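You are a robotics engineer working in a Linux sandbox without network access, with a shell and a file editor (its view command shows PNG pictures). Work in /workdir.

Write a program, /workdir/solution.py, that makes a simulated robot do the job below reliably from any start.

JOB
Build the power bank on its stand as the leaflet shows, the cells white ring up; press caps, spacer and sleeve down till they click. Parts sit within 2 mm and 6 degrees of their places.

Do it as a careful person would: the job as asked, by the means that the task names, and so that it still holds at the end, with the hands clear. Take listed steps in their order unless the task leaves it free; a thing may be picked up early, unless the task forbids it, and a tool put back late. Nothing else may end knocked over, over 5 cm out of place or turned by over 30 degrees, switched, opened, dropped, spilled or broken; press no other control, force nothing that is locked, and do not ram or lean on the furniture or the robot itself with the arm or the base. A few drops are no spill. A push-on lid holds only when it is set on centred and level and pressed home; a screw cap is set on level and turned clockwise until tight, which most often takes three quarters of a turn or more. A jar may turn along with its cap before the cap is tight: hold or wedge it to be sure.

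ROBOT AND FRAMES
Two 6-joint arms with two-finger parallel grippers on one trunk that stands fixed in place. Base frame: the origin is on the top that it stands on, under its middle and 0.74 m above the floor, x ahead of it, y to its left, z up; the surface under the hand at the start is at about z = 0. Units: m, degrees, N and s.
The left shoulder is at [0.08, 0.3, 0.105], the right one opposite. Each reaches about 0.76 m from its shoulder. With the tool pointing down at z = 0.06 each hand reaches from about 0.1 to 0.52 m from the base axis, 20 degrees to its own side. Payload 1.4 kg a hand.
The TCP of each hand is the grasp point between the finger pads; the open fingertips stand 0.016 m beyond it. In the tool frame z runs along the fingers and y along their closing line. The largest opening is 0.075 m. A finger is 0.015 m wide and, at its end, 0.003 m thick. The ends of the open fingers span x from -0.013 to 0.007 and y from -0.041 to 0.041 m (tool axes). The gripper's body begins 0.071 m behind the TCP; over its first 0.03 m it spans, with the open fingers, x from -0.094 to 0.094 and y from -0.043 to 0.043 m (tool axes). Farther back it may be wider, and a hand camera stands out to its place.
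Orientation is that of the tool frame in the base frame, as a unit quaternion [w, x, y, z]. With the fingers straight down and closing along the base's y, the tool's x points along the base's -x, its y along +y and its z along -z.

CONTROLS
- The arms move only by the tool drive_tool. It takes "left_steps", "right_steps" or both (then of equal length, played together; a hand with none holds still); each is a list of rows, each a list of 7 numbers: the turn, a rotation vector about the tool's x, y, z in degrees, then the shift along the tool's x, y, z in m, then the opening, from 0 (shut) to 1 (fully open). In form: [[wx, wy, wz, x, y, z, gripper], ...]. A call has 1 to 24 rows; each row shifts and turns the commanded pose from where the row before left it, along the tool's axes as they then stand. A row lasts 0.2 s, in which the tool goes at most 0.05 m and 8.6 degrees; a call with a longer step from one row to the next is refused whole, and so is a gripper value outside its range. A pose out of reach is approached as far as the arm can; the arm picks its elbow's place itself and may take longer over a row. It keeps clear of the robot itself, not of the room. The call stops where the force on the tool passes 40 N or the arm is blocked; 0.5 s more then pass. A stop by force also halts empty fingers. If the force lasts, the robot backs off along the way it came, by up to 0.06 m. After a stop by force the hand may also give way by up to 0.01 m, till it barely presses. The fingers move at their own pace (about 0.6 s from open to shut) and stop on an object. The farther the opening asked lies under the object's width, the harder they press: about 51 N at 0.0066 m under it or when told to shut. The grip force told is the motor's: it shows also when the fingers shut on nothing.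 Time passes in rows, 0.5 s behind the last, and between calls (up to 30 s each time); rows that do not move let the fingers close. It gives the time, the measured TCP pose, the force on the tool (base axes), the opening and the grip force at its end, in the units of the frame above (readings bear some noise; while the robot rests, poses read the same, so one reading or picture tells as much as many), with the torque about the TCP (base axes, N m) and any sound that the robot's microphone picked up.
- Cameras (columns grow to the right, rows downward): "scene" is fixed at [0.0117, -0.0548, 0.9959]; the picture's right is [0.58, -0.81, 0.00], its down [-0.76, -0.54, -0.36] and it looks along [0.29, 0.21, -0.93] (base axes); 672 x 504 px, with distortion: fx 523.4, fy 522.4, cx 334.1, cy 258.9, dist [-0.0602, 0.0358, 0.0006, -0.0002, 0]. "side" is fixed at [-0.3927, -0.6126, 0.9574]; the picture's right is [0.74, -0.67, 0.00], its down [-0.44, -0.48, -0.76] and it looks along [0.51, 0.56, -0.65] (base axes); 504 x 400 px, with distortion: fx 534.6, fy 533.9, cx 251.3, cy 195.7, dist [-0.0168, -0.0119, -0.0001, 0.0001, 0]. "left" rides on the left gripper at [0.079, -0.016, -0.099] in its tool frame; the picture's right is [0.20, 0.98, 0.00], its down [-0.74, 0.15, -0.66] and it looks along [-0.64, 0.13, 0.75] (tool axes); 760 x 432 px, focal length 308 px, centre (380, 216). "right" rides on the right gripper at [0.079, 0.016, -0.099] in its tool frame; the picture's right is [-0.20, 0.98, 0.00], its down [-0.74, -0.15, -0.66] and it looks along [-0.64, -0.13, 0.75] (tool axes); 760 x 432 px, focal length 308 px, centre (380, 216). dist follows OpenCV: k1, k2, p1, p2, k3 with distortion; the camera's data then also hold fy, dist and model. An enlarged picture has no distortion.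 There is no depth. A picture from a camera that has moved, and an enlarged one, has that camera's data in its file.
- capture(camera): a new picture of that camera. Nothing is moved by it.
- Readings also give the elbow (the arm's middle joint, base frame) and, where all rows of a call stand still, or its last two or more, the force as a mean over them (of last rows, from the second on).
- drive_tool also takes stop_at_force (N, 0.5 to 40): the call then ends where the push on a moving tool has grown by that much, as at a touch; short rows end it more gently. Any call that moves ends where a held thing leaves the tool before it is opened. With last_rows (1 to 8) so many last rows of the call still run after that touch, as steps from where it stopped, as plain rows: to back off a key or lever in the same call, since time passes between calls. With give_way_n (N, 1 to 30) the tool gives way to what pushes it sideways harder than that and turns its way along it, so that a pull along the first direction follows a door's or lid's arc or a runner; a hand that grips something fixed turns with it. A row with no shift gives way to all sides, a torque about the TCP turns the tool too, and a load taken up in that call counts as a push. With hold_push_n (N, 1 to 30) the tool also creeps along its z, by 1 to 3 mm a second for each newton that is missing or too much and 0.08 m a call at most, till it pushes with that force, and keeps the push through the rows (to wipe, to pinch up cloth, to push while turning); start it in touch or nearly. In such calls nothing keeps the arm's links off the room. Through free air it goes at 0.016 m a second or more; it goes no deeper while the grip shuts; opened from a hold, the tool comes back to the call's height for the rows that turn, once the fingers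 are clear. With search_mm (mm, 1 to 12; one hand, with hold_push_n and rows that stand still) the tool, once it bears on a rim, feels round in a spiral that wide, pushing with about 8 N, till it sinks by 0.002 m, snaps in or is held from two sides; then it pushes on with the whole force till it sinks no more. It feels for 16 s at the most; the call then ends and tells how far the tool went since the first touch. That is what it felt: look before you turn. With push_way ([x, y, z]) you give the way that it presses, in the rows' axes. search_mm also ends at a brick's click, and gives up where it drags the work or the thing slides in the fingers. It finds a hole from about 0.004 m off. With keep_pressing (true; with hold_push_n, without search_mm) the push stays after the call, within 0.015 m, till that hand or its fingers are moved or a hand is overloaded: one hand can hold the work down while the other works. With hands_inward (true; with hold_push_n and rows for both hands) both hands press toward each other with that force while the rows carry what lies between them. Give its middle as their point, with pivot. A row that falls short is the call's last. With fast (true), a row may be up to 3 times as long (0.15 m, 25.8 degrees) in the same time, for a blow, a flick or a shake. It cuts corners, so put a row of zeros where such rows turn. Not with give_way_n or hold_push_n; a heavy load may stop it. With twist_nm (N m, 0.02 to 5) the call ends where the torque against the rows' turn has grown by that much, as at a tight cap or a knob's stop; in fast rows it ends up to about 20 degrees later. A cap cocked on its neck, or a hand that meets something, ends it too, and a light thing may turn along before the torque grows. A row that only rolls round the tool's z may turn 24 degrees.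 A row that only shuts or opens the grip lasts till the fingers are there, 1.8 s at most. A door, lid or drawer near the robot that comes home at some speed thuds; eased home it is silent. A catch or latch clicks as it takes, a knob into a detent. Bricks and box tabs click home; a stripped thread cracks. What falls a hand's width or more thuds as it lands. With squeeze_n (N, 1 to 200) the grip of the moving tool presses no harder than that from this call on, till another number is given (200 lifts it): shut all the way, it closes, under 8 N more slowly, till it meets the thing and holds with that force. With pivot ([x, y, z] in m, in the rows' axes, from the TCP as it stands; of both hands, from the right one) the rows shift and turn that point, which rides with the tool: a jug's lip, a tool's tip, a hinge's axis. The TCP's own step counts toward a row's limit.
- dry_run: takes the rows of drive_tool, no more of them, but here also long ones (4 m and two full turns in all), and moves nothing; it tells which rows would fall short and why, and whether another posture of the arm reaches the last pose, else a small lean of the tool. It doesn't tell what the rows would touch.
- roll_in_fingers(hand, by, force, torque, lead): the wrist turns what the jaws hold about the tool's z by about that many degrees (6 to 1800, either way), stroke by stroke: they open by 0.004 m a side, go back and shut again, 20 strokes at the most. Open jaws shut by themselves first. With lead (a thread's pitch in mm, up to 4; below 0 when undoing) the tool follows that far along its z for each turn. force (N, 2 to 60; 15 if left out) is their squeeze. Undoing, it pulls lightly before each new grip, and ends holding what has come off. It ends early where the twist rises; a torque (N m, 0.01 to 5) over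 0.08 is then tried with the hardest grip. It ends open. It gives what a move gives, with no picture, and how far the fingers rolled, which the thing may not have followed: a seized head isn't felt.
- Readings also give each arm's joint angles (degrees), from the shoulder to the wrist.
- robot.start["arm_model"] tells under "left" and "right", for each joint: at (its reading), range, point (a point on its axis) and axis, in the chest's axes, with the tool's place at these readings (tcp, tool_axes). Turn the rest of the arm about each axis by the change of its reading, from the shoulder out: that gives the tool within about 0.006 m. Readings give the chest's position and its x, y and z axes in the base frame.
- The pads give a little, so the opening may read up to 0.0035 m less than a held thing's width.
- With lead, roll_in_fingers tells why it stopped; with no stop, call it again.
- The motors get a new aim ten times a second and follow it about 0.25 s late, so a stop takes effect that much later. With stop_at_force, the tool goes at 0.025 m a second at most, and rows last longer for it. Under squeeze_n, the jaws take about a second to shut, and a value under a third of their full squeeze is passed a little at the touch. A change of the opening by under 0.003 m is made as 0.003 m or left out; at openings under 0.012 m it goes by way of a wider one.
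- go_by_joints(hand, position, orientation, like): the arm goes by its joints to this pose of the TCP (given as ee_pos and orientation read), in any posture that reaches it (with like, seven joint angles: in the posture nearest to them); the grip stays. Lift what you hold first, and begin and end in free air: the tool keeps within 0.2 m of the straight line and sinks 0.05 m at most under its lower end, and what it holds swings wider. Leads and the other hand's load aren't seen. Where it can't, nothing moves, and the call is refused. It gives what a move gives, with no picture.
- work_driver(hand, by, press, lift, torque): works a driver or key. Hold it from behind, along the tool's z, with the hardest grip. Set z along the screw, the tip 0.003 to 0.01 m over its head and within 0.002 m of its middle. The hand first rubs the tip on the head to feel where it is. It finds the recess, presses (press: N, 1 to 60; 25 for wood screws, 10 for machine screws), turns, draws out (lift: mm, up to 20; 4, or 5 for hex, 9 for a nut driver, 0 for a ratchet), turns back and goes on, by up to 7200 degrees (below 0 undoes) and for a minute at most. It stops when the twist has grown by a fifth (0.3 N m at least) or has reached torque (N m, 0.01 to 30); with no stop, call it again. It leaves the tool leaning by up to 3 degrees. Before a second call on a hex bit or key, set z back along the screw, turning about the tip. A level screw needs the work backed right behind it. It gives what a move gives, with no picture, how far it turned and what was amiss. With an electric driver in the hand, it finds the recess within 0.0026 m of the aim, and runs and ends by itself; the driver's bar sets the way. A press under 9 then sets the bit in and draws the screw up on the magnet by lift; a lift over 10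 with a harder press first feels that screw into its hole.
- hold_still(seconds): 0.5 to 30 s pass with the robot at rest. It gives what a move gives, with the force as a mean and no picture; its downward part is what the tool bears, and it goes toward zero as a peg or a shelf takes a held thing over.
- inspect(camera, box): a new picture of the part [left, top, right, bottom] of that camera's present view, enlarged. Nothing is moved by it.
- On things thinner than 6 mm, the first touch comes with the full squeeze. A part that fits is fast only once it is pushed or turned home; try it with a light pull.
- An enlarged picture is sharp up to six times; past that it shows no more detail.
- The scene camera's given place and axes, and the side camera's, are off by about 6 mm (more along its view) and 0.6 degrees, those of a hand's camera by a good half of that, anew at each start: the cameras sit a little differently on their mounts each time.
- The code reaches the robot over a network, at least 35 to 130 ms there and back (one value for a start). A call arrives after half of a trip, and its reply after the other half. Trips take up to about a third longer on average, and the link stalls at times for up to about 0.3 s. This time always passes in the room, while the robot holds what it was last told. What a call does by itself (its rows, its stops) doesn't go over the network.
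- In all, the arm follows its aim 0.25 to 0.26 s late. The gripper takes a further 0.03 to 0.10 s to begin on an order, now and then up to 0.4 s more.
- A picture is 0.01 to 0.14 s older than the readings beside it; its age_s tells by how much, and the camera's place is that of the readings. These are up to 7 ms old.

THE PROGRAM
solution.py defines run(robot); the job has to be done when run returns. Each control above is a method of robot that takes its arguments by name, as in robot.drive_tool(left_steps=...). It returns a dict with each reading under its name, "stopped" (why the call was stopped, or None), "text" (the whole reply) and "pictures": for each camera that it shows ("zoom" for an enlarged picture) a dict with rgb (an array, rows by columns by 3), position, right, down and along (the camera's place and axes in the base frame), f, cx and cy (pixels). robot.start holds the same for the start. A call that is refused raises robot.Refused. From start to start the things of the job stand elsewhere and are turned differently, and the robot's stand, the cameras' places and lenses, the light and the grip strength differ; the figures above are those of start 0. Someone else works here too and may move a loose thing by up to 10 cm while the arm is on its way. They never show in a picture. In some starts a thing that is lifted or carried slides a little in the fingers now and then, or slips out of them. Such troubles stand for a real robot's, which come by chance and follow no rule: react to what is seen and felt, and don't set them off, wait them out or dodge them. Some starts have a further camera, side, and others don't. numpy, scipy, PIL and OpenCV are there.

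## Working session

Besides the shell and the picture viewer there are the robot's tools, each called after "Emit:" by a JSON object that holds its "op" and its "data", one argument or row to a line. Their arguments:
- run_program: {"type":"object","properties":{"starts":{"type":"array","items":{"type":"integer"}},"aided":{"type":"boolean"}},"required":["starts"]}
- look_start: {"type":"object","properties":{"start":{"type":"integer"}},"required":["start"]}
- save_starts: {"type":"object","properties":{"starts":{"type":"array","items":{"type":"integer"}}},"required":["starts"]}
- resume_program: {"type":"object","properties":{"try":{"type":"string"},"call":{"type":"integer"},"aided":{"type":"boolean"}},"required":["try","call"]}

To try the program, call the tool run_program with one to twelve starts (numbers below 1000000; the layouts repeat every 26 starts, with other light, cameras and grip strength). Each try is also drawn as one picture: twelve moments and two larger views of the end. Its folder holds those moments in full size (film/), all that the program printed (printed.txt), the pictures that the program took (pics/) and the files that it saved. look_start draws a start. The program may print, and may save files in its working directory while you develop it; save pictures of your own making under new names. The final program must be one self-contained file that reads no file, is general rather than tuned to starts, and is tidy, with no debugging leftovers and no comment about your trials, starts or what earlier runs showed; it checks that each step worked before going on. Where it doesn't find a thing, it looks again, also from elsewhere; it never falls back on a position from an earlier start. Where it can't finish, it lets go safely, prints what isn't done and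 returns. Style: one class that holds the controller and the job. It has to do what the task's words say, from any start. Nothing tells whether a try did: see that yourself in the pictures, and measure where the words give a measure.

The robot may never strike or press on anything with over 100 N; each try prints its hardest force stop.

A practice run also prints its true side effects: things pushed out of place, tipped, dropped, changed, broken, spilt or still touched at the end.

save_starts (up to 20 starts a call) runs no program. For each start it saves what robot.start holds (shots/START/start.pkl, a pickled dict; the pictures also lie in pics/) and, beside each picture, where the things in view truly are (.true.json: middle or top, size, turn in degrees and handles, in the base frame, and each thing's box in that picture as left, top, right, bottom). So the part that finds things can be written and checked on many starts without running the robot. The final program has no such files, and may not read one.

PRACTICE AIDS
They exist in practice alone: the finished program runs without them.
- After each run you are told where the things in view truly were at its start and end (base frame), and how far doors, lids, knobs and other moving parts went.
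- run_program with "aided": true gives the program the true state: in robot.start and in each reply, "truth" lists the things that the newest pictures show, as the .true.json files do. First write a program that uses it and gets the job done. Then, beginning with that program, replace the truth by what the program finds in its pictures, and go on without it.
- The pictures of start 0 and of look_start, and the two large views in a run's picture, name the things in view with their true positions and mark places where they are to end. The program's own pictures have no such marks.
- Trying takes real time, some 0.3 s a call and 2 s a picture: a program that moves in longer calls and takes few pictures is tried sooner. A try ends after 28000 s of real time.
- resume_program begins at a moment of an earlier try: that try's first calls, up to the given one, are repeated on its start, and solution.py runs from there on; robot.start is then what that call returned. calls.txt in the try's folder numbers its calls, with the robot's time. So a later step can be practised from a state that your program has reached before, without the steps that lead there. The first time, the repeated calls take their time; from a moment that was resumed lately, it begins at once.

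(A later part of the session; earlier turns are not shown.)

```bash
cd /workdir; cat src/h_plan.py
```

```text
    # ------------------------------------------------------------ choosing grips

    def joint_costs(self, hand, X, rise):
        """How near to its limits the arm comes as it takes the tool to the poses X, straight down from so much higher."""
        q = np.array([inverse(hand.base, shift(z=z) @ X) for z in {0, rise}]) - hand.error.sum(0)
        room, elbow = slack(q).min(0), np.nan_to_num(q[..., 2]).min(0)
        costs = 50 * (room < 2.5 * DEG) + excess(9 * DEG - room, 4 * DEG) + excess(-35 * DEG - elbow, 10 * DEG)
        costs += excess(-np.sign(hand.base[1]) * np.nan_to_num(q[0, ..., 0]) - 92 * DEG, 7 * DEG)
        for Y in (Y for name, Y in self.failures if name == hand.name):
            costs += 6 * np.exp(-np.sum(((X - Y) / [0.3, 0.3, 0.3, 0.03]) ** 2, (-1, -2)))
        return costs

    def strain(self, X, rise):
        """For each hand, how awkward it is to work at the poses X."""
        lowest = (X[..., 2, :3] @ HAND_CORNERS.T).min(-1) + X[..., 2, 3]
        shared = (np.arccos(np.clip(-X[..., 2, 2], -1, 1)) / (22 * DEG)) ** 2 + excess(0.012 - lowest, 0.002)
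        radii = [np.linalg.norm(X[..., :2, 3] - hand.base[:2], axis=-1) for hand in self.hands]
        return np.array([shared + self.joint_costs(hand, X, rise) + excess(0.17 - radius, 0.04) + excess(radius - 0.33, 0.12)
                         for hand, radius in zip(self.hands, radii)])

    def crowding(self, X, rise, costs, near, widths):
        """The costs of the tool poses X, raised for the lack of room round the hand when it is so wide open."""
        limit = min(150, costs.min() + 50)
        for hand, cost in zip(self.hands, costs):
            usable = cost < limit
            for width in np.unique(np.broadcast_to(widths, cost.shape)[usable]):
                these = usable & (widths == width)
                q = np.stack([inverse(hand.base, shift(z=z) @ X[these]) for z in {0, rise}]) - hand.error.sum(0)
                room = self.clearance(hand, q, near, width).min(0)
                cost[these] += excess(0.004 - room, 0.004) + excess(-room, 0.002)
            cost[~usable] += 300
        return costs

    def free_seats(self, part):
        """The seats that a kind of part has still to fill, each both ways round."""
        filled = [t.seat[0, 3] for t in self.built(part.kind)]
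        return np.array([seat @ flip for seat in part.seats if seat[0, 3] not in filled for flip in FLIPS])

    def seat_costs(self, thing):
        """The free seats, and their costs by hand and grip. A row fills toward the camera."""
        part, seats = thing.part, self.free_seats(thing.part)
        filled = np.array([t.seat[0, 3] for t in self.built(part.kind)])
        X = self.pose(self.stand) @ seats[:, None] @ part.grips[part.fitting]
        costs = np.full((2, len(seats), len(part.grips)), np.inf)
        costs[..., part.fitting] = self.crowding(X, part.lead, self.strain(X, part.lead + 0.012),
                                                 self.built() + [thing], part.widths[part.fitting])
        for k, seat in enumerate(seats):
            ahead = -seat[0, 0] * (filled - seat[0, 3]) > 0
            behind = -seat[0, 0] * (seats[::2, 0, 3] - seat[0, 3]) < 0
            costs[:, k] += (3 * ahead.any() + behind.sum()) * (part.kind == 'cell')
        return seats, costs

    def table_room(self, thing, places):
        """How much bare table the thing has round it at each of the poses."""
        outline = placed(places, load_balls(np.eye(4), thing.shape))
        outline[..., 2] = 0.005
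        bare = distance_transform_edt(~binary_opening(self.cards, np.ones((3, 3)))) * GRID
        room = np.minimum(room_distance(self.room(), outline), room_distance(bare[..., None], outline))
        room = np.minimum(room, mount_distance(outline) - 0.025)
        for other in self.found():
            if other is not thing:
                margin = 0.01 * (other.shape.high[2] > 0.05 or other is self.stand)
                room = np.minimum(room, self.distance(other, outline) - margin)
        return room.min(1)

    def free_spots(self, thing, rests):
        """Poses for the thing on the bare table, the place that each belongs to, and a cost for tightness and detour."""
        points = FEET[::5, ::5].reshape(-1, 3)
        points = points[(points[:, 0] > 0.1) & (points[:, 0] < 0.44) & (np.abs(points[:, 1] - 0.12) < 0.45)]
        places = np.array([shift(*point) @ rest for point in points for rest in rests])
        room = self.table_room(thing, places)
        poses = [(k, places[k] @ T) for k in np.flatnonzero(room > 0.012) for T in symmetries(thing.kind, places[k])]
        if not poses:
            raise Trouble(f'there is no room to set the {thing.kind} down')
        owners = np.array([k for k, _ in poses], int)
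        detour = sum(np.linalg.norm(places[:, :2, 3] - self.pose(end)[:2, 3], axis=1) for end in (thing, self.stand))
        return np.array([X for _, X in poses]), owners, excess(0.04 - room[owners], 0.012) + 4 * detour[owners]

    def pinching(self, thing, X):
        """For each grip, the cost of fingertips that would close on something under the thing, or come down on it."""
        def depth(widths, back):
            tips = X[..., :3, 3] + X[..., :3, 2] * (TIP - back) + np.multiply.outer([-0.5, 0.5], X[..., :3, 1] * widths[:, None])
            return -np.min([self.distance(other, tips) for other in self.found() if other is not thing], (0, 1))

        closed, opened = depth(thing.part.widths, 0), depth(thing.part.widths + 0.021, 4 * MM)
        return np.minimum(excess(closed, 0.5 * MM), 20) + np.minimum(excess(opened, 0.5 * MM), 30)

    def pick_costs(self, thing, poses, skews):
        """How awkward it is to pick the thing up, by hand, pose of the thing, skew of the fingers and grip.
        A thin edge that lies right on the table only stays in the fingers when it is taken at its middle."""
        part, top = thing.part, apply(self.pose(thing), thing.shape.corners)[:, 2].max()
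        X = poses[:, None, None] @ part.grips @ SKEWS[:skews, None]
        costs = self.strain(X, 0.025) + part.costs + SKEW_COSTS[:skews, None] + self.pinching(thing, X)
        costs += excess(-MM - tip_height(X, part.widths), MM) + excess(tip_height(X, -part.widths) + 3 * MM - top, 0.5 * MM)
        if self.flush(thing) and self.pose(thing)[2, 2] > 0.7:
            costs += (part.widths > 0.015) * (10 * part.costs + (X[..., 2, 0] / 0.15) ** 2)
        return self.crowding(X, 0.025, costs, [thing] + self.built() * (thing.parent is self.stand), part.widths + 0.014)

    def flush(self, thing):
        """Whether a thing's edge hardly stands up from the table."""
        return apply(self.pose(thing), thing.shape.bodies[0][0])[:, 2].max() < 4.5 * MM and thing.shape.high[0] > 0.02

    def plan(self, thing, reluctance=0):
        """How to pick a thing up, all that follows counted in: hand, turn of its axes, grip, the skew of the
        fingers, and the seat if it can go straight there. The reluctance is an extra cost of any detour."""
        part, turns = thing.part, symmetries(thing.kind, self.pose(thing))
        seats, sets = self.seat_costs(thing)
        direct = sets.min(1)
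        for skews in (1, 1 if thing.kind == 'cell' else len(SKEWS)):
            picks = self.pick_costs(thing, self.pose(thing) @ turns, skews)
            straight = picks[:, :, 0] + direct[:, None]
            if straight.min() < 9:
                break
        onward = np.full_like(direct, PASSING + direct.min())
        if straight.min() > 9:
            upright = part.upright
            relays = self.relays(thing, part.grips[upright], picks.min((1, 2))[:, upright], direct[:, upright])[1]
            onward[:, upright] = np.minimum(onward[:, upright], relays.min(1))
        total = picks + onward[:, None, None] + reluctance
        total[:, :, 0] = np.minimum(total[:, :, 0], straight)
        h, t, s, k = np.unravel_index(total.argmin(), total.shape)
        fumbles = sum(self.distance(thing, X[:3, 3]) < 0.025 for _, X in self.failures)
        return Record(thing=thing, hand=self.hands[h], turn=turns[t], grip=part.grips[k], width=part.widths[k],
                      skew=SKEWS[s], cost=total.min(), effort=picks[h, t, s, k] + 6 * fumbles,
                      seat=seats[sets[h, :, k].argmin()] if straight.min() == total.min() else None)

    def way_out(self, thing, limit):
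        """The best way, if one costs less than the limit, to rake a low thing with the closed fingers to where it
        is easy to grip however it then is turned: the hand, its pose behind the thing, and the shift."""
        X, fingers, best = self.pose(thing), placed(RAKES, CLOSED_FINGERS), None
        corners, middle = apply(X, thing.shape.corners), apply(X, thing.shape.middle) * [1, 1, 0]
        if corners[:, 2].min() > 3 * MM or corners[:, 2].max() > 0.03:
            return None
        for way in (rot(EZ * a * DEG) @ EX for a in range(0, 360, 15)):
            ahead = np.where(fingers[..., 2] < corners[:, 2].max() + 2 * MM, fingers @ way, -1).max(1)
            starts = RAKES.copy()
            starts[:, :3, 3] += middle + np.outer(((corners - middle) @ way).min() - ahead - 5 * MM, way)
            slant = (ahead / 0.01) ** 2 + 40 * (1 - (unit(RAKES[:, :2, 1]) @ way[:2]) ** 2)
            costs = self.crowding(starts, 0.03, self.strain(starts, 0.03) + slant, [thing], 2 * MM)
            chosen = np.argsort(costs.min(0))[:20]
            for length in (0.06, 0.1, 0.14):
                path = np.array([frame(p=way * along) for along in np.linspace(0, length, 6)])
                passes, room = path[1:, None] @ starts[chosen], self.table_room(thing, path @ X)
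                total = costs[:, chosen] + excess(min(room[0], 0.008) - room.min(), 3 * MM) + excess(0.04 - room[-1], 0.015) + 15 * length
                if total.min() < limit:
                    ends = np.array([flat(*middle + way * length, a * DEG) @ frame(p=-middle) @ X for a in range(0, 360, 45)])
                    total += self.pick_costs(thing, ends, 1).min((0, 2, 3)).reshape(2, -1).min(0).clip(0, 40).mean()
                    total += self.crowding(passes, 0.03, self.strain(passes, 0.03) / 2, [thing], 2 * MM).max(1)
                if total.min() < limit:
                    h, k = np.unravel_index(total.argmin(), total.shape)
                    limit, best = total.min(), (self.hands[h], inv(X) @ starts[chosen[k]], path[-1])
        self.note('WAYOUT', thing, limit / 1000, best and best[0].name, best and best[2][:3, 3])
        return best

    def relays(self, thing, grips, picks, direct):
        """Spots at which the thing may change hands or grips, up to twice, and the cost from there on by hand
        and grip. The room round the hand is only worked out for the places that would be chosen."""
        rests = [turn(EZ, a * DEG) for a in range(0, 1 if thing.kind == 'cell' else 180, 30)]
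        if self.pose(thing)[2, 2] < 0.7 and thing.kind in ('cell', 'dust cap'):
            rests += [turn(EZ, a * DEG) @ thing.part.rests[1] for a in range(0, 360, 30)]
        spots, owners, tight = self.free_spots(thing, rests)
        X = spots[:, None] @ grips
        costs, checked = self.strain(X, 0.025), set()
        for _ in range(25):
            onward = direct
            for _ in range(2):
                resting = np.full(owners.max() + 1, np.inf)
                np.minimum.at(resting, owners, (costs + onward[:, None]).min((0, 2)))
                relays = costs + (resting[owners] + tight + 6)[:, None]
                onward = np.minimum(direct, relays.min(1))
            place = owners[(relays + picks[:, None]).min((0, 2)).argmin()]
            if place in checked:
                break
            checked.add(place)
            here = owners == place
            costs[:, here] = self.crowding(X[here], 0.025, costs[:, here], [thing], thing.part.widths.max() + 0.014)
        return spots, relays

    def resting_spot(self, hand):
        """Where to stand the held thing so that it can be fetched again, and the cost of that detour."""
        thing, upright, h = hand.held, hand.held.part.upright, int(hand is self.hands[1])
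        grips = np.vstack([thing.part.grips[upright], [inv(thing.pose)]])
        picks, direct = np.full((2, 2, len(grips)), np.inf)
        picks[h, -1], direct[:, :-1] = 0, self.seat_costs(thing)[1].min(1)[:, upright]
        spots, relays = self.relays(thing, grips, picks, direct)
        return spots[relays[h, :, -1].argmin()], relays[h, :, -1].min() - direct.min()

    def easy_spot(self, hand):
        """Where to lay the held thing down whichever way up the hand can, though upright is best."""
        thing = hand.held
        rests = [np.eye(4), resting(thing.kind, EX, 180)] + thing.part.rests[1:] * (thing.kind != 'sleeve')
        spots, _, tight = self.free_spots(thing, [turn(EZ, a * DEG) @ rest for a in range(0, 360, 30) for rest in rests])
        X = spots @ inv(thing.pose)
        costs = self.strain(X, 0.025) + tight + 10 * (1 - spots[:, 2, 2])
        costs[int(hand is self.hands[0])] = np.inf
        return spots[self.crowding(X, 0.025, costs, [thing], self.width(hand) + 0.014).min(0).argmin()]

    def meeting(self, giver):
        """The giver's pose in the air at which the other hand can take the held thing from above, and that hand's grip and width."""
        thing, part, taker = giver.held, giver.held.part, self.mate(giver)
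        turns = symmetries(thing.kind, np.eye(4))
        grips = (turns[:, None] @ part.grips[part.upright] @ shift(z=0.1 * thing.shape.high[0])).reshape(-1, 4, 4)
        widths, extras = (np.tile(values[part.upright], len(turns)) for values in (part.widths, part.costs))
        theirs, costs = hand_balls(giver, self.width(giver)), []
        for grip, width in zip(grips, widths):
            ours = np.vstack([hand_balls(taker, width + wider) for wider in (0, 0.012, 0.024)])
            apart = np.linalg.norm(placed(thing.pose @ grip, ours)[:, None] - theirs[:, :3], axis=-1)
            gap = (apart - ours[:, 3:].sum(1)[:, None] - theirs[:, 3:].sum(1)).min()
            costs.append(excess(0.008 - gap, 0.003) + excess(-gap, MM) + excess(tilt_of(grip @ DOWN), 15 * DEG))
        costs = extras + costs
        chosen = np.argsort(costs)[:40]
        X = MEETINGS[:, None] @ thing.pose @ grips[chosen]
        costs = costs[chosen] + self.joint_costs(giver, MEETINGS, 0)[:, None] + np.maximum(
            self.joint_costs(taker, X, 0), self.joint_costs(taker, X @ shift(z=-0.07), 0))
        best = np.unravel_index(np.argsort(costs, None)[:3000], costs.shape)
        for hand, poses in ((giver, MEETINGS[best[0]]), (taker, X[best])):
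            q = inverse(hand.base, poses) - hand.error.sum(0)
            room = self.clearance(hand, q, width=OPEN)
            costs[best] += excess(0.03 - room, 0.01) + excess(-room, 0.002) + np.sum(np.nan_to_num(q) ** 2, 1)
        m, k = (index[costs[best].argmin()] for index in best)
        self.note('meeting', MEETINGS[m][:3, 3], costs[m, k] / 1000, grips[chosen[k]][:3, 3])
        if costs[m, k] > 60:
            raise Trouble(f'the {thing.kind} cannot change hands')
        return MEETINGS[m], grips[chosen[k]], widths[chosen[k]]

    def hook_costs(self, sleeve, X):
        """By hand, dip and pinch, the cost of hooking the top end of the sleeve as it lies at pose X."""
        costs = np.maximum(self.strain(X @ BEFORE, 0.03), self.strain(X @ TIPPED, 0.02)) + HOOK_COSTS
        for poses in (X @ BEFORE, X @ HOOKED):
            costs = self.crowding(poses, 0.02, costs, [sleeve], 0.034)
        return costs

    def turning_spot(self, hand, pinch):
        """Where and with which dip to lay down the sleeve, pinched at its foot, so that its top can be hooked."""
        sleeve, h = hand.held, int(hand is self.hands[1])
        spots, _, tight = self.free_spots(sleeve, [turn(EZ, a * DEG) @ sleeve.part.rests[1] for a in range(0, 360, 30)])
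        here = self.strain(spots[:, None] @ ENDS[1] @ HOOKED[:, pinch], 0.06)[h] + HOOK_COSTS[:, pinch]
        there = self.strain(spots[:, None] @ HOOKED[1], 0.06) + HOOK_COSTS[1]
        options = []
        for k in np.argsort(here.min(1) + there.min((0, 2)) + tight)[:16]:
            costs = self.hook_costs(sleeve, spots[k] @ ENDS[1])[h, :, pinch]
            options.append((costs.min() + self.hook_costs(sleeve, spots[k]).min() + tight[k], k, costs.argmin()))
        cost, k, dip = min(options)
        self.note('turning', spots[k][:3, 3], cost / 1000)
        return spots[k], dip
```

```bash
cd /workdir; sed -n 1,300p src/i_handle.py
```

```text
    # ------------------------------------------------------------ handling

    def look(self, hand, things, zoom=True):
        view = self.photograph(hand.camera, things if zoom else ())
        return [self.observe(view, thing) for thing in things]

    def feel(self, view, thing, least, *slips):
        """Observes a held thing that may have slid in the fingers, by so many times the usual slip."""
        return self.observe(view, thing, least, [finger_spread(thing.pose, SLIP * k ** 2) for k in slips])

    def regard(self, hand, X, asides):
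        """Takes the held thing to the pose X, or so far aside of it, and looks how it sits in the fingers."""
        thing = hand.held
        postures = [self.posture(hand, shift(z=abs(aside) / 4) @ X @ shift(y=aside) @ inv(thing.pose)) for aside in asides]
        for q in sorted(postures, key=lambda q: excess(0.012 - self.clearance(hand, q), 0.004) + np.abs(q - hand.read).sum()):
            self.travel(hand, q)
            if self.feel(self.photograph(hand.camera, [thing]), thing, 0.68, 0.4, 1.5):
                return
            if self.feel(self.photograph(hand.camera), thing, 0.75, 2.5):
                return
        raise Trouble(f'the {thing.kind} sits badly in the fingers')

    def watch(self, hand):
        """Looks at the held thing close to its place, where the dark foot cap is lost in its own shadow."""
        thing, guides = hand.held, self.guides(hand.held)
        view = self.photograph(hand.camera, [thing] + guides[:1])
        if thing.kind != 'foot cap':
            self.feel(view, thing, 0.7, 0.05, 1)
        return [self.observe(view, guide) for guide in guides]

    def lose(self, hand):
        thing, hand.held = hand.held, None
        self.miss(thing)

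    def unsure(self, thing, across, up, tilt, spin):
        """Widens the estimate of a thing at rest: mm and degrees in the base's axes."""
        X = self.pose(thing)
        self.loosen(thing, level_spread(X, across, across, up, tilt, tilt, 0.01 if thing.kind == 'cell' and X[2, 2] > 0.7 else spin))

    def rise(self, hand, height):
        X = self.pose(hand)
        self.glide(hand, frame(p=height * (EZ if hand.held else upward(X))) @ X, 0.04)

    def hover(self, hand, thing, grip, height):
        """Takes the hand to a height over its grip, and makes sure that the thing is still there."""
        self.attempt = (hand.name, X := self.pose(thing) @ grip)
        self.park(self.mate(hand))
        heights = height + min(2 * self.doubt(hand, thing), 0.03), height
        q = np.array([self.posture(hand, frame(p=way * h) @ X) for h in heights for way in (upward(X), EZ)])
        self.travel(hand, q[np.minimum(self.clearance(hand, q), 0.004).argmax()])
        if self.doubt(hand, hand.camera) > 0.003:
            self.study_fingers(hand)
        self.unsure(thing, 3, 0.3, 0.2, 3)
        self.confirm(self.photograph(hand.camera), thing)

    def confirm(self, view, thing):
        """Misses a thing that doesn't show. Where it was missed before and found again, less of it has to."""
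        least = 0.45 if any(self.distance(thing, place) < 0 for place in thing.tried) else 0.6
        if not self.observe(view, thing, least, (STILL, level_spread(self.pose(thing), 8, 8, 5, 0.5, 0.5, 3))):
            self.miss(thing)
            thing.tried.append(thing.last)
            raise Trouble(f'the {thing.kind} is not where it was')

    def centre(self, hand, thing, above, within):
        """Brings the open fingers to a pose over the thing, evenly on both sides of it."""
        self.move(hand, [self.posture(hand, above())], 0.3)
        if not self.look(hand, [thing])[0] and thing is not self.mate(hand).held:
            self.confirm(self.photograph(hand.camera, [thing]), thing)
        for _ in range(3):
            if abs(offset(above(), self.pose(hand))[1]) < within:
                break
            self.approach(hand, self.posture(hand, above()))

    def close_on(self, hand, thing, width, leeway=0.0):
        """Shuts the fingers, and tells whether they have met the thing where it is that wide."""
        self.grip(hand, 0, squeeze_n=thing.part.squeeze)
        self.note('width', thing, self.width(hand))
        hand.bite = self.width(hand)
        return -4 * MM < hand.bite - width < 2 * MM + leeway

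    def pick(self, leg):
        hand, thing, entry = leg.hand, leg.thing, leg.grip @ leg.skew
        self.relabel(thing, leg.turn)

        def over(height):
            X = self.pose(thing) @ entry
            return frame(p=height * upward(X)) @ X

        askew = np.abs(rotvec(leg.skew[:3, :3]))
        width = leg.width + askew @ [0.01, 0, 0.02]
        depth = depth_of(self.pose(thing), thing.shape, entry) + askew[0] * width / 2
        q = np.array([self.posture(hand, over(height)) for height in (0, 0.015, 0.03)])
        near = [thing] + self.built() * (thing.parent is self.stand)
        hand.opening = max(width + np.array([0.03, 0.024, 0.019, 0.014]),
                           key=lambda w: min(self.clearance(hand, q, near, w).min(), 0.005) + (0.05 - askew[0]) * w)
        self.hover(hand, thing, entry, min(depth, 0.04) + 0.03)
        self.centre(hand, thing, lambda: over(depth + 0.012), 0.2 * (hand.opening - width))
        grounded = max(1.5 * MM - tip_height(over(0), hand.opening), 0)
        self.lower(hand, over(grounded), (0.7 if thing.part.thin else 2.5) * MM, max(depth / 2, 4 * MM))
        if grounded > 0.5 * MM:
            self.glide(hand, shift(z=-0.003) @ over(0), 0.012, scatter=None)
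        if not self.close_on(hand, thing, leg.width, width - leg.width):
            self.grip(hand, max(self.width(hand), width) + 0.012)
            self.rise(hand, depth + 0.02)
            if thing.strayed:
                self.miss(thing)
            raise Trouble(f'the {thing.kind} was not gripped well')
        halfway = offset(leg.grip, entry) / 2
        X = inv(nudge(leg.grip, halfway + offset(entry, self.relative(thing, hand)[0]) * [1, 0, 1, 0, 1, 0]))
        seated = thing.parent is self.stand
        thing.home = None if seated or thing.strayed or askew.any() else self.pose(thing)
        self.take(hand, thing, X, spread(1, 0.3, 1, 1, 1.5, 0.5) + np.diag(np.r_[0.005 * askew[[0, 0, 0]], askew / 2] ** 2))
        self.rise(hand, 0.025 + seated * thing.part.lead)

    def rake(self, thing, hand, start, pull):
        """Lowers the closed fingers behind a thing and draws it over the table. As it may tumble, it is looked for anew."""
        hand.opening = 0.0
        self.hover(hand, thing, start, 0.035)
        self.centre(hand, thing, lambda: shift(z=0.02) @ self.pose(thing) @ start, 0.002)
        X = self.pose(thing) @ start
        self.lower(hand, X, 1.5 * MM)
        X = shift(z=-5 * MM * self.flush(thing)) @ X
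        self.glide(hand, pull @ X, 0.02, X, scatter=None)
        self.note('raked', offset(pull @ X, self.pose(hand)), self.push(hand) / 1000)
        self.rise(hand, 0.035)
        thing.pose, self.caution = pull @ thing.pose, CAUTION
        self.miss(thing)
        self.look_around(LOOKOUTS[0])

    def take(self, hand, thing, X, cov):
        self.restart(thing, hand, X, finger_spread(X, cov))
        hand.held, thing.tried = thing, []

    def hand_over(self, giver):
        """Turns the held thing over by passing it to the other hand, and gives that hand."""
        thing, taker = giver.held, self.mate(giver)
        X, grip, width = self.meeting(giver)
        self.attempt = (giver.name, X)
        self.travel(giver, self.posture(giver, X))
        self.feel(self.photograph(giver.camera, [thing]), thing, 0.68, 0.4, 1.5)
        taker.opening = width + 0.024

        def before(distance):
            return self.pose(thing) @ grip @ shift(z=-distance)

        self.travel(taker, self.posture(taker, before(0.07)))
        for hand in self.hands:
            self.loosen(hand, np.diag(np.r_[OFFSETS / 4, np.zeros(6)] ** 2))
        self.look(taker, [thing], zoom=False)
        self.centre(taker, thing, lambda: before(0.025), 0.002)
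        self.glide(taker, before(0), 0.015)
        self.look(taker, [thing])
        for _ in range(4):
            miss = offset(before(0), self.pose(taker))
            self.note('met', miss)
            if np.all(np.abs(miss[:3]) < np.array([3, 3, 1.2]) * MM) or np.linalg.norm(miss[:3]) > 0.012:
                break
            self.approach(taker, self.posture(taker, before(0)))
        X = inv(nudge(grip, offset(before(0), self.pose(taker)) * [1, 0, 1, 0, 1, 0]))
        if not self.close_on(taker, thing, width):
            self.grip(taker, width + 0.024)
            self.glide(taker, before(0.07))
            self.park(taker)
            raise Trouble(f'the {thing.kind} was not taken over')
        giver.held, thing.home = None, None
        self.take(taker, thing, X, spread(1.5, 0.5, 1.5, 2, 2, 2))
        self.grip(giver, self.width(giver) + 0.016)
        self.glide(giver, self.pose(giver) @ shift(z=-0.07), 0.04)
        self.park(giver)
        return taker

    def set_aside(self, hand):
        """Stands the held thing on the table, from where it can be fetched with a better grip."""
        self.feel(self.photograph(hand.camera), hand.held, 0.68, 0.4, 1.5)
        spot, cost = self.resting_spot(hand)
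        if cost > PASSING and hand.held.kind != 'sleeve':
            hand = self.hand_over(hand)
            spot, _ = self.resting_spot(hand)
        self.put_down(hand, spot)

    def release(self, hand, parent, gap):
        """Opens the fingers and draws them up till they are clear of the thing."""
        thing, hand.held = hand.held, None
        depth = depth_of(self.pose(thing), thing.shape, inv(thing.pose))
        self.attach(thing, parent)
        self.grip(hand, self.width(hand) + gap)
        self.rise(hand, depth + 0.02)
        return thing

    def put_down(self, hand, spot):
        thing = hand.held
        self.attempt = (hand.name, spot @ inv(thing.pose))
        self.park(self.mate(hand))
        self.travel(hand, self.posture(hand, shift(z=0.025) @ spot @ inv(thing.pose)))
        self.feel(self.photograph(hand.camera, [thing]), thing, 0.68, 0.4, 1.5)
        self.glide(hand, shift(z=0.008) @ spot @ inv(thing.pose))
        self.glide(hand, shift(z=-0.005) @ spot @ inv(thing.pose), 0.012, scatter=None)
        X = self.pose(thing)
        self.release(hand, None, 0.012)
        self.settle(hand, thing, shift(*(X - spot)[:2, 3]) @ spot)

    def settle(self, hand, thing, X, doubt=5):
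        """Looks where a thing that was let go at the pose X has come to rest, within some mm and degrees of it."""
        self.restart(thing, None, X, STILL)
        self.unsure(thing, doubt, 0.4, 0.3, doubt - 2)
        if not self.look(hand, [thing], zoom=False)[0]:
            self.miss(thing)
            raise Trouble(f'the {thing.kind} is not where it was set down')

    def relabel(self, thing, T):
        """Gives the thing other axes in which it has the same shape."""
        self.redefine(thing, thing.parent, thing.pose @ T, adjoint(inv(T)) @ np.eye(len(self.cov))[thing.slot])

    # ------------------------------------------------------------ the lying sleeve

    def hook(self, hand, sleeve, end, dip, pinch):
        """Tips up that end of the lying sleeve with one finger, and pinches its wall."""
        hand.opening = BITE * np.tan(DIPS[dip]) + 0.012
        self.hover(hand, sleeve, end @ BEFORE[dip, pinch], 0.03)
        self.centre(hand, sleeve, lambda: self.pose(sleeve) @ end @ BEFORE[dip, pinch], 0.002)
        X = self.pose(sleeve) @ end
        self.glide(hand, X @ HOOKED[dip, pinch], 0.015)
        self.note('hooked', offset(X @ HOOKED[dip, pinch], self.pose(hand)))
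        self.follow(hand, [self.posture(hand, X @ hooking(DIPS[dip], share) @ PINCHES[pinch]) for share in eased(16)], None)
        self.grip(hand, 0, squeeze_n=sleeve.part.squeeze)
        self.note('width', sleeve, self.width(hand))
        self.restart(sleeve, hand, inv(end @ RIM @ PINCHES[pinch]), spread(2, 0.5, 3, 2, 3, 1))
        hand.held, hand.bite, sleeve.home = sleeve, 0.0, None
        self.rise(hand, 0.02)
        if not self.feel(self.photograph(hand.camera), sleeve, 0.6, 0, 1):
            self.grip(hand, hand.opening + 0.03)
            self.lose(hand)
            raise Trouble('the sleeve was not caught')

    def lay_down(self, hand, spot, end, dip, pinch):
        """Sets the far edge of the pinched sleeve on the table and lowers it about that edge."""
        sleeve, X = hand.held, spot @ end
        self.travel(hand, self.posture(hand, shift(z=0.02) @ X @ TIPPED[dip, pinch]))
        self.glide(hand, shift(z=-0.002) @ X @ TIPPED[dip, pinch], 0.02, scatter=None)
        hand.held = None
        self.restart(sleeve, None, spot, STILL)
        self.grip(hand, BITE * np.tan(DIPS[dip]) + 0.012)
        self.follow(hand, [self.posture(hand, X @ hooking(DIPS[dip], share) @ PINCHES[pinch]) for share in 1 - eased(16)], None)
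        self.glide(hand, X @ BEFORE[dip, pinch])
        self.rise(hand, 0.03)
        self.settle(hand, sleeve, spot)

    def stand_up(self, sleeve, reluctance):
        """Sets the lying sleeve upright. Where its top end is hard to get at, it is first laid down the other way round."""
        for hand in self.hands:
            self.park(hand)
        self.read_label(self.photograph(self.scene, [sleeve]), sleeve)
        costs = np.array([self.hook_costs(sleeve, self.pose(sleeve) @ end) + extra for end, extra in zip(ENDS, (0, 12 + reluctance))])
        other_end, h, dip, pinch = np.unravel_index(costs.argmin(), costs.shape)
        self.note('HOOK', other_end, h, dip, pinch, costs.min() / 1000, costs[1 - other_end].min() / 1000)
        hand = self.hands[h]
        self.hook(hand, sleeve, ENDS[other_end], dip, pinch)
        if other_end:
            spot, dip = self.turning_spot(hand, pinch)
            self.lay_down(hand, spot, ENDS[1], dip, pinch)
        else:
            self.set_aside(hand)

    # ------------------------------------------------------------ fitting

    def guides(self, thing):
        """The built parts that show the thing's place: of the cells, the two that are nearest to it."""
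        cells = sorted(self.built('cell'), key=lambda t: np.linalg.norm(self.relative(t, thing)[0][:2, 3]))
        return [t for kind in thing.part.guides for t in (cells[:2] if kind == 'cell' else self.built(kind)) if t is not thing]

    def place_of(self, thing, seat, height=0.0):
        """The thing's pose at a height over its seat, going by where the part that takes it really sits."""
        base = self.built(thing.part.guides[0])[0]
        origin, stand = self.pose(base) @ inv(base.seat), self.pose(self.stand)
        axes = stand @ turn(EZ, yaw_of(inv(stand) @ origin)) @ seat
        return frame(axes[:3, :3], apply(origin, seat[:3, 3] + EZ * thing.part.lead)) @ shift(z=height - thing.part.lead)

    def misfit(self, thing, seat):
        """How far the thing is off its seat: sideways at its worse end, in height, and in tilt."""
        miss = offset(self.place_of(thing, seat), self.pose(thing))
        self.note('misfit', thing, miss)
        return sideways(miss, thing.shape), miss[2], np.linalg.norm(miss[3:5])

    def crossing(self, hand, entry, q):
        """The posture, and the held thing's miss, when the shoulder alone lowers it from q to its entry."""
        q = q.copy()
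        for _ in range(3):
            X = forward(hand.base, np.array([q, q + [0, 1e-4, 0, 0, 0, 0]]) + hand.error.sum(0))
            z = (inv(entry) @ X @ hand.held.pose)[:, 2, 3]
            q[1] -= z[0] * 1e-4 / (z[1] - z[0])
        return q, offset(entry, forward(hand.base, q + hand.error.sum(0)) @ hand.held.pose)

    def align(self, hand, seat):
        """Sets all joints but the shoulder for the entry, so that the last descent needs that joint alone.
        Each round turns just the joints whose own scatter is less than the miss that they mend."""
        thing = hand.held
        weights = np.array([1, 1, 0, 0.03, 0.03, lever(thing.shape)]) / MM
        goal = self.posture(hand, self.place_of(thing, seat, thing.part.lead) @ inv(thing.pose))
        goal[1] -= 0.008 / self.reach(hand)
        for attempt in range(12):
```

```bash
cd /workdir; sed -n 300,600p src/i_handle.py
```

```text
        for attempt in range(12):
            self.approach(hand, goal)
            self.watch(hand)
            entry = self.place_of(thing, seat, thing.part.lead)
            posture, miss = self.crossing(hand, entry, hand.read)
            self.note('align', thing, miss, sideways(miss, thing.shape))
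            if sideways(miss, thing.shape) < (0.7 + 0.05 * attempt) * MM and np.linalg.norm(miss[3:5]) < 1.3 * DEG:
                break
            rates = np.array([self.crossing(hand, entry, hand.read + 1e-3 * e)[1] - miss for e in np.eye(6)]).T / 1e-3
            goal = hand.read + best_turns(rates * weights[:, None], miss * weights)
            gap = (self.crossing(hand, entry, goal)[0][1] - goal[1]) * self.reach(hand)
            if not 0.0055 < gap < 0.013:
                goal[1] += (gap - 0.008) / self.reach(hand)
        return posture[1]

    def push(self, hand):
        return self.reading[hand.name + '_contact_force'][2]

    def sink(self, hand, seat, shoulder):
        """Lowers the held thing by the shoulder, past the given angle, till it is in or bears on something."""
        part = hand.held.part
        way = shoulder - hand.read[1] + part.sink / self.reach(hand)
        self.follow(hand, hand.read + np.outer(eased(8), SHOULDER_ONLY * way), None)
        for _ in range(8):
            inside = self.misfit(hand.held, seat)[1] < part.lead - part.sink + 0.5 * MM
            if inside or self.push(hand) > (8 if part.sink > 2 * MM else 3):
                break
            self.send(hand, [hand.aim + SHOULDER_ONLY * 0.003 / self.reach(hand)])

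    def count_parts(self, view):
        """Makes sure that the parts which are about to be covered are still in their seats."""
        for thing in itertools.chain(*self.uppermost()[:1]):
            fit = self.measure(view, thing, STILL)
            if fit and fit.share > 0.5 and fit.match < 0.3:
                self.miss(thing)
                raise Trouble(f'the {thing.kind} has left its seat')

    def insert(self, hand, seat):
        """Brings the held thing down onto its seat; lifts it again where it lands on a rim."""
        thing, part = hand.held, hand.held.part
        self.attempt = (hand.name, self.place_of(thing, seat) @ inv(thing.pose))
        for _ in range(3):
            self.regard(hand, self.place_of(thing, seat, part.lead + 0.02), (0.065, -0.065))
            view = self.photograph(hand.camera)
            if thing.kind == 'cell' and thing.strayed and self.read_ends([view], thing):
                raise Trouble('the cell is upside down')
            if not any([self.observe(view, guide, 0.6, (STILL, SHOVE)[:1 + (guide is self.stand)]) for guide in self.guides(thing)]):
                raise Trouble('the stand is not in sight')
            self.count_parts(view)
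            self.sink(hand, seat, self.align(hand, seat))
            self.watch(hand)
            aside, height, _ = self.misfit(thing, seat)
            if aside < 1.6 * MM if part.sink <= 2 * MM else aside < 3.5 * MM and height < part.lead - part.sink / 2:
                if part.lead > 0.01:
                    self.glide(hand, self.place_of(thing, seat, -0.004) @ inv(thing.pose), 0.015, scatter=None)
                return
            self.rise(hand, max(part.lead - height, 0) + 0.015)
        raise Trouble(f'the {thing.kind} does not go in')

    def press(self, hand):
        """Sends the command on down past what the tool bears on, till it clicks or pushes hard enough."""
        X, clicks = forward(hand.base, hand.aim), self.clicks
        self.unsure(self.stand, 1, 0, 0, 0.5)
        try:
            for depth in np.arange(1, 19) * self.give(hand):
                self.send(hand, [inverse(hand.base, shift(z=-depth) @ X)] * 2)
                self.note('press', depth, self.push(hand) / 1000, self.pose(hand)[2, 3])
                if self.clicks > clicks or self.push(hand) > 36:
                    break
            self.send(hand, [inverse(hand.base, shift(z=-d) @ X) for d in np.linspace(depth, 0, 4)[1:]])
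        except Trouble:
            if 'force' not in str(self.reading['stopped']):
                raise

    def relax(self, hand):
        """Takes the load off a held part, since a loaded catch would throw it out as the fingers open."""
        self.send(hand, [hand.read + hand.sag - 0.8 * hand.friction * SHOULDER_ONLY] * 2)

    def tap(self, hand, thing, grip, along, height, gap):
        """Presses a part home with the fingertips."""
        touch = shift(along, 0, height) @ touching(grip)
        self.grip(hand, gap, squeeze_n=20)
        self.glide(hand, shift(z=0.012) @ self.pose(thing) @ touch)
        self.look(hand, self.guides(thing)[:1] + [thing] * (thing.kind != 'foot cap'))
        self.lower(hand, shift(z=0.002) @ self.pose(thing) @ touch, 0.01)
        self.glide(hand, shift(z=-0.004) @ self.pose(thing) @ touch, 0.012, scatter=None)
        self.press(hand)
        self.rise(hand, 0.03)
        self.grip(hand, 0.045)

    def check(self, hand, thing, seat):
        """Looks whether the thing, let go, is on its seat. The foot cap doesn't show in the stand's dark pocket."""
        self.restart(thing, self.stand, inv(self.pose(self.stand)) @ self.place_of(thing, seat, 1 * MM), STILL)
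        self.unsure(thing, 1.5, 2.5, 2, 1.5)
        if thing.kind == 'foot cap':
            return self.look(hand, [self.stand])[0]
        view = self.photograph(hand.camera, self.guides(thing) + [thing])
        for guide in self.guides(thing):
            self.observe(view, guide)
        if not self.observe(view, thing, 0.6, (STILL, spread(5, 5, 5, 6, 5, 0.01 if thing.kind == 'cell' else 5))):
            self.miss(thing)
            raise Trouble(f'the {thing.kind} is not where it was let go')
        return self.on_seat(thing, seat)

    def on_seat(self, thing, seat):
        aside, height, tilt = self.misfit(thing, seat)
        return aside < 2.5 * MM and height < 3 * MM and tilt < 4 * DEG

    def count_in(self, thing, seat):
        """Takes the thing as fitted; one that has snapped in sits exactly."""
        thing.seat = seat
        if thing.part.snaps:
            self.restart(thing, self.stand, seat, spread(0.3, 0.3, 0.3, 0.3, 0.2, 0.3))
        else:
            self.attach(thing, self.stand)
            self.expect(self.stand, thing, seat, 0.6, 0.6, 0.6, 1, 0.5, 0.7)

    def fit(self, hand, seat):
        """Fits the held thing. A part that snaps in is home when it has clicked, any other when it is seen to be."""
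        thing, part, clicks, grip = hand.held, hand.held.part, self.clicks, inv(hand.held.pose)
        try:
            self.insert(hand, seat)
            if part.pushed and self.clicks == clicks:
                self.press(hand)
            if part.snaps and self.clicks == clicks:
                self.relax(hand)
            self.release(hand, self.stand, 0.015 if thing.kind == 'board' else 0.007)
        except Trouble:
            if thing.last is None or np.linalg.norm(apply(inv(self.pose(self.stand) @ seat), thing.last)[:2]) > 0.008:
                raise
            print(f'The {thing.kind} has slipped out right over its place.')
            thing.last = None
            self.grip(hand, 0.045)
            self.rise(hand, 0.025)
        home = self.clicks > clicks or self.check(hand, thing, seat)
        for tap in part.taps:
            if home and self.clicks == clicks:
                self.tap(hand, thing, grip, *tap)
        if part.snaps:
            home = self.clicks > clicks
        self.note('fitted', thing, home, self.clicks - clicks)
        if not home:
            raise Trouble(f'the {thing.kind} is not home')
        self.count_in(thing, seat)

    # ------------------------------------------------------------ the job

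    def loose(self, part):
        """The loose parts of a kind; where none is known, it is looked for from ever other places."""
        for bearings in LOOKOUTS:
            if things := [t for t in self.found(part.kind) if t.seat is None]:
                return things
            self.look_around(bearings)
        for thing in self.things:
            thing.tried = []
        self.troubles[len(self.built())] += 3
        raise Trouble(f'no {part.kind} is in sight')

    def fallen_home(self, part):
        """Counts in a stray part that needs no press and is seen to rest on a free seat; tells whether there is one."""
        for thing, seat in itertools.product(self.loose(part), self.free_seats(part)):
            if thing.strayed and not part.snaps and self.on_seat(thing, seat):
                self.count_in(thing, seat)
                return True
        return False

    def fetch(self, part):
        """Gets a loose part of this kind into a hand that can fit it; gives the hand and the seat."""
        things = self.loose(part)
        for reluctance in (0, 6, 12, 24, 48, 96):
            if part.kind == 'sleeve' and self.pose(things[0])[2, 2] < -0.7:
                self.relabel(things[0], ENDS[1])
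            if part.kind == 'sleeve' and self.pose(things[0])[2, 2] < 0.7:
                self.stand_up(things[0], 3 * reluctance)
                continue
            leg = min((self.plan(t, reluctance) for t in things), key=lambda leg: leg.cost)
            self.note('plan', leg)
            things = [leg.thing]
            if leg.effort > 18 and (way := self.way_out(leg.thing, leg.effort + 5 - reluctance)):
                self.rake(leg.thing, *way)
                things = self.loose(part)
                continue
            self.pick(leg)
            if leg.seat is not None:
                return leg.hand, leg.seat
            self.set_aside(leg.hand)
        raise Trouble(f'the {part.kind} cannot be brought to the stand')

    def look_around(self, bearings):
        """Swings the folded arms to the bearings, and looks what has gone from its place and where it is."""
        for hand, bearing in zip(self.hands, bearings):
            self.park(hand, bearing)
        views = [self.kept(self.photograph(hand.camera)) for hand in self.hands] + [self.overview()]
        for thing in self.found():
            if thing is self.stand:
                self.observe(views[-1], thing, 0.7, (STILL, SHOVE, 50 * SHOVE))
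            elif thing.parent is None:
                pushed = level_spread(self.pose(thing), 5, 5, 0.1, 0.1, 0.1, 6)
                if not self.observe(views[-1], thing, 0.8, (STILL, pushed)) and self.gone(views[-1], thing):
                    self.miss(thing)
        self.search(views)
        for thing in self.things:
            if thing.last is not None or thing.pose is None and thing.part.seats:
                self.track_down(thing, views)
        if all(thing.last is None for thing in self.things):
            self.review(views[-1])

    def review(self, overview):
        """Looks, from the top down, whether uncovered parts that only rest in their seats have been knocked off."""
        top = apply(self.pose(self.stand), EZ * self.stack_height())
        if any(self.distance(thing, top) < 0.005 for thing in self.found() if thing.seat is None):
            return
        for things in self.uppermost():
            fallen = [thing for thing in things if not self.in_place(thing, overview)]
            for thing in fallen:
                self.miss(thing)
            if len(fallen) < len(things):
                return

    def let_go(self):
        """Draws the hands back from whatever they are close to, and sets down what they hold."""
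        for hand in self.hands:
            if hand.held and self.width(hand) < 0.4 * hand.bite:
                self.lose(hand)
            if self.clearance(hand, hand.read) < 0 < body_room(hand, self.posture(hand, shift(z=0.03) @ self.pose(hand))):
                self.rise(hand, 0.03)
        for hand in self.hands:
            if hand.held:
                self.put_down(hand, self.easy_spot(hand) if hand.held.home is None else hand.held.home)

    def recover(self):
        """After a trouble: notes the grip that failed, frees the hands, and looks what has changed."""
        self.failures += [self.attempt] * bool(self.attempt)
        self.attempt = None
        self.let_go()
        self.look_around(LOOKOUTS[0])

    def wanted(self):
        """The parts that are still to be fitted, in the leaflet's order."""
        return [part for part in PARTS.values() if len(self.built(part.kind)) < len(part.seats)]

    def build(self):
        calm = True
        while self.wanted():
            part = self.wanted()[0]
            try:
                if not calm:
                    self.recover()
                    calm = True
                elif not self.fallen_home(part):
                    self.fit(*self.fetch(part))
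                    self.caution = CAUTION
                    self.note('done', part)
            except self.setbacks as trouble:
                print(f'{part.kind}: {trouble}')
                self.note('TROUBLE', str(trouble))
                calm = False
                self.troubles[len(self.built())] += 1
                if self.troubles.max() >= 16:
                    raise Trouble(f'the {part.kind} could not be fitted') from trouble

    def withdraw(self):
        """Sets down whatever is still held, and folds the arms away from the stand."""
        for _ in range(3):
            try:
                self.let_go()
                for hand in self.hands:
                    self.park(hand, -45 if self.pose(self.stand)[1, 3] / hand.base[1] > 1.2 else 60)
                return
            except self.setbacks as trouble:
                print(f'withdrawing: {trouble}')

    def note(self, *what):
        pass

    def run(self):
        try:
            self.survey()
            try:
                self.build()
            finally:
                self.withdraw()
        except self.setbacks as trouble:
            print(f'Giving up: {trouble}.')
        missing = [part.kind for part in self.wanted()]
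        print('Not fitted: ' + ', '.join(missing) + '.' if missing else 'The power bank is built.')


def run(robot):
    PowerBankBuilder(robot).run()
```

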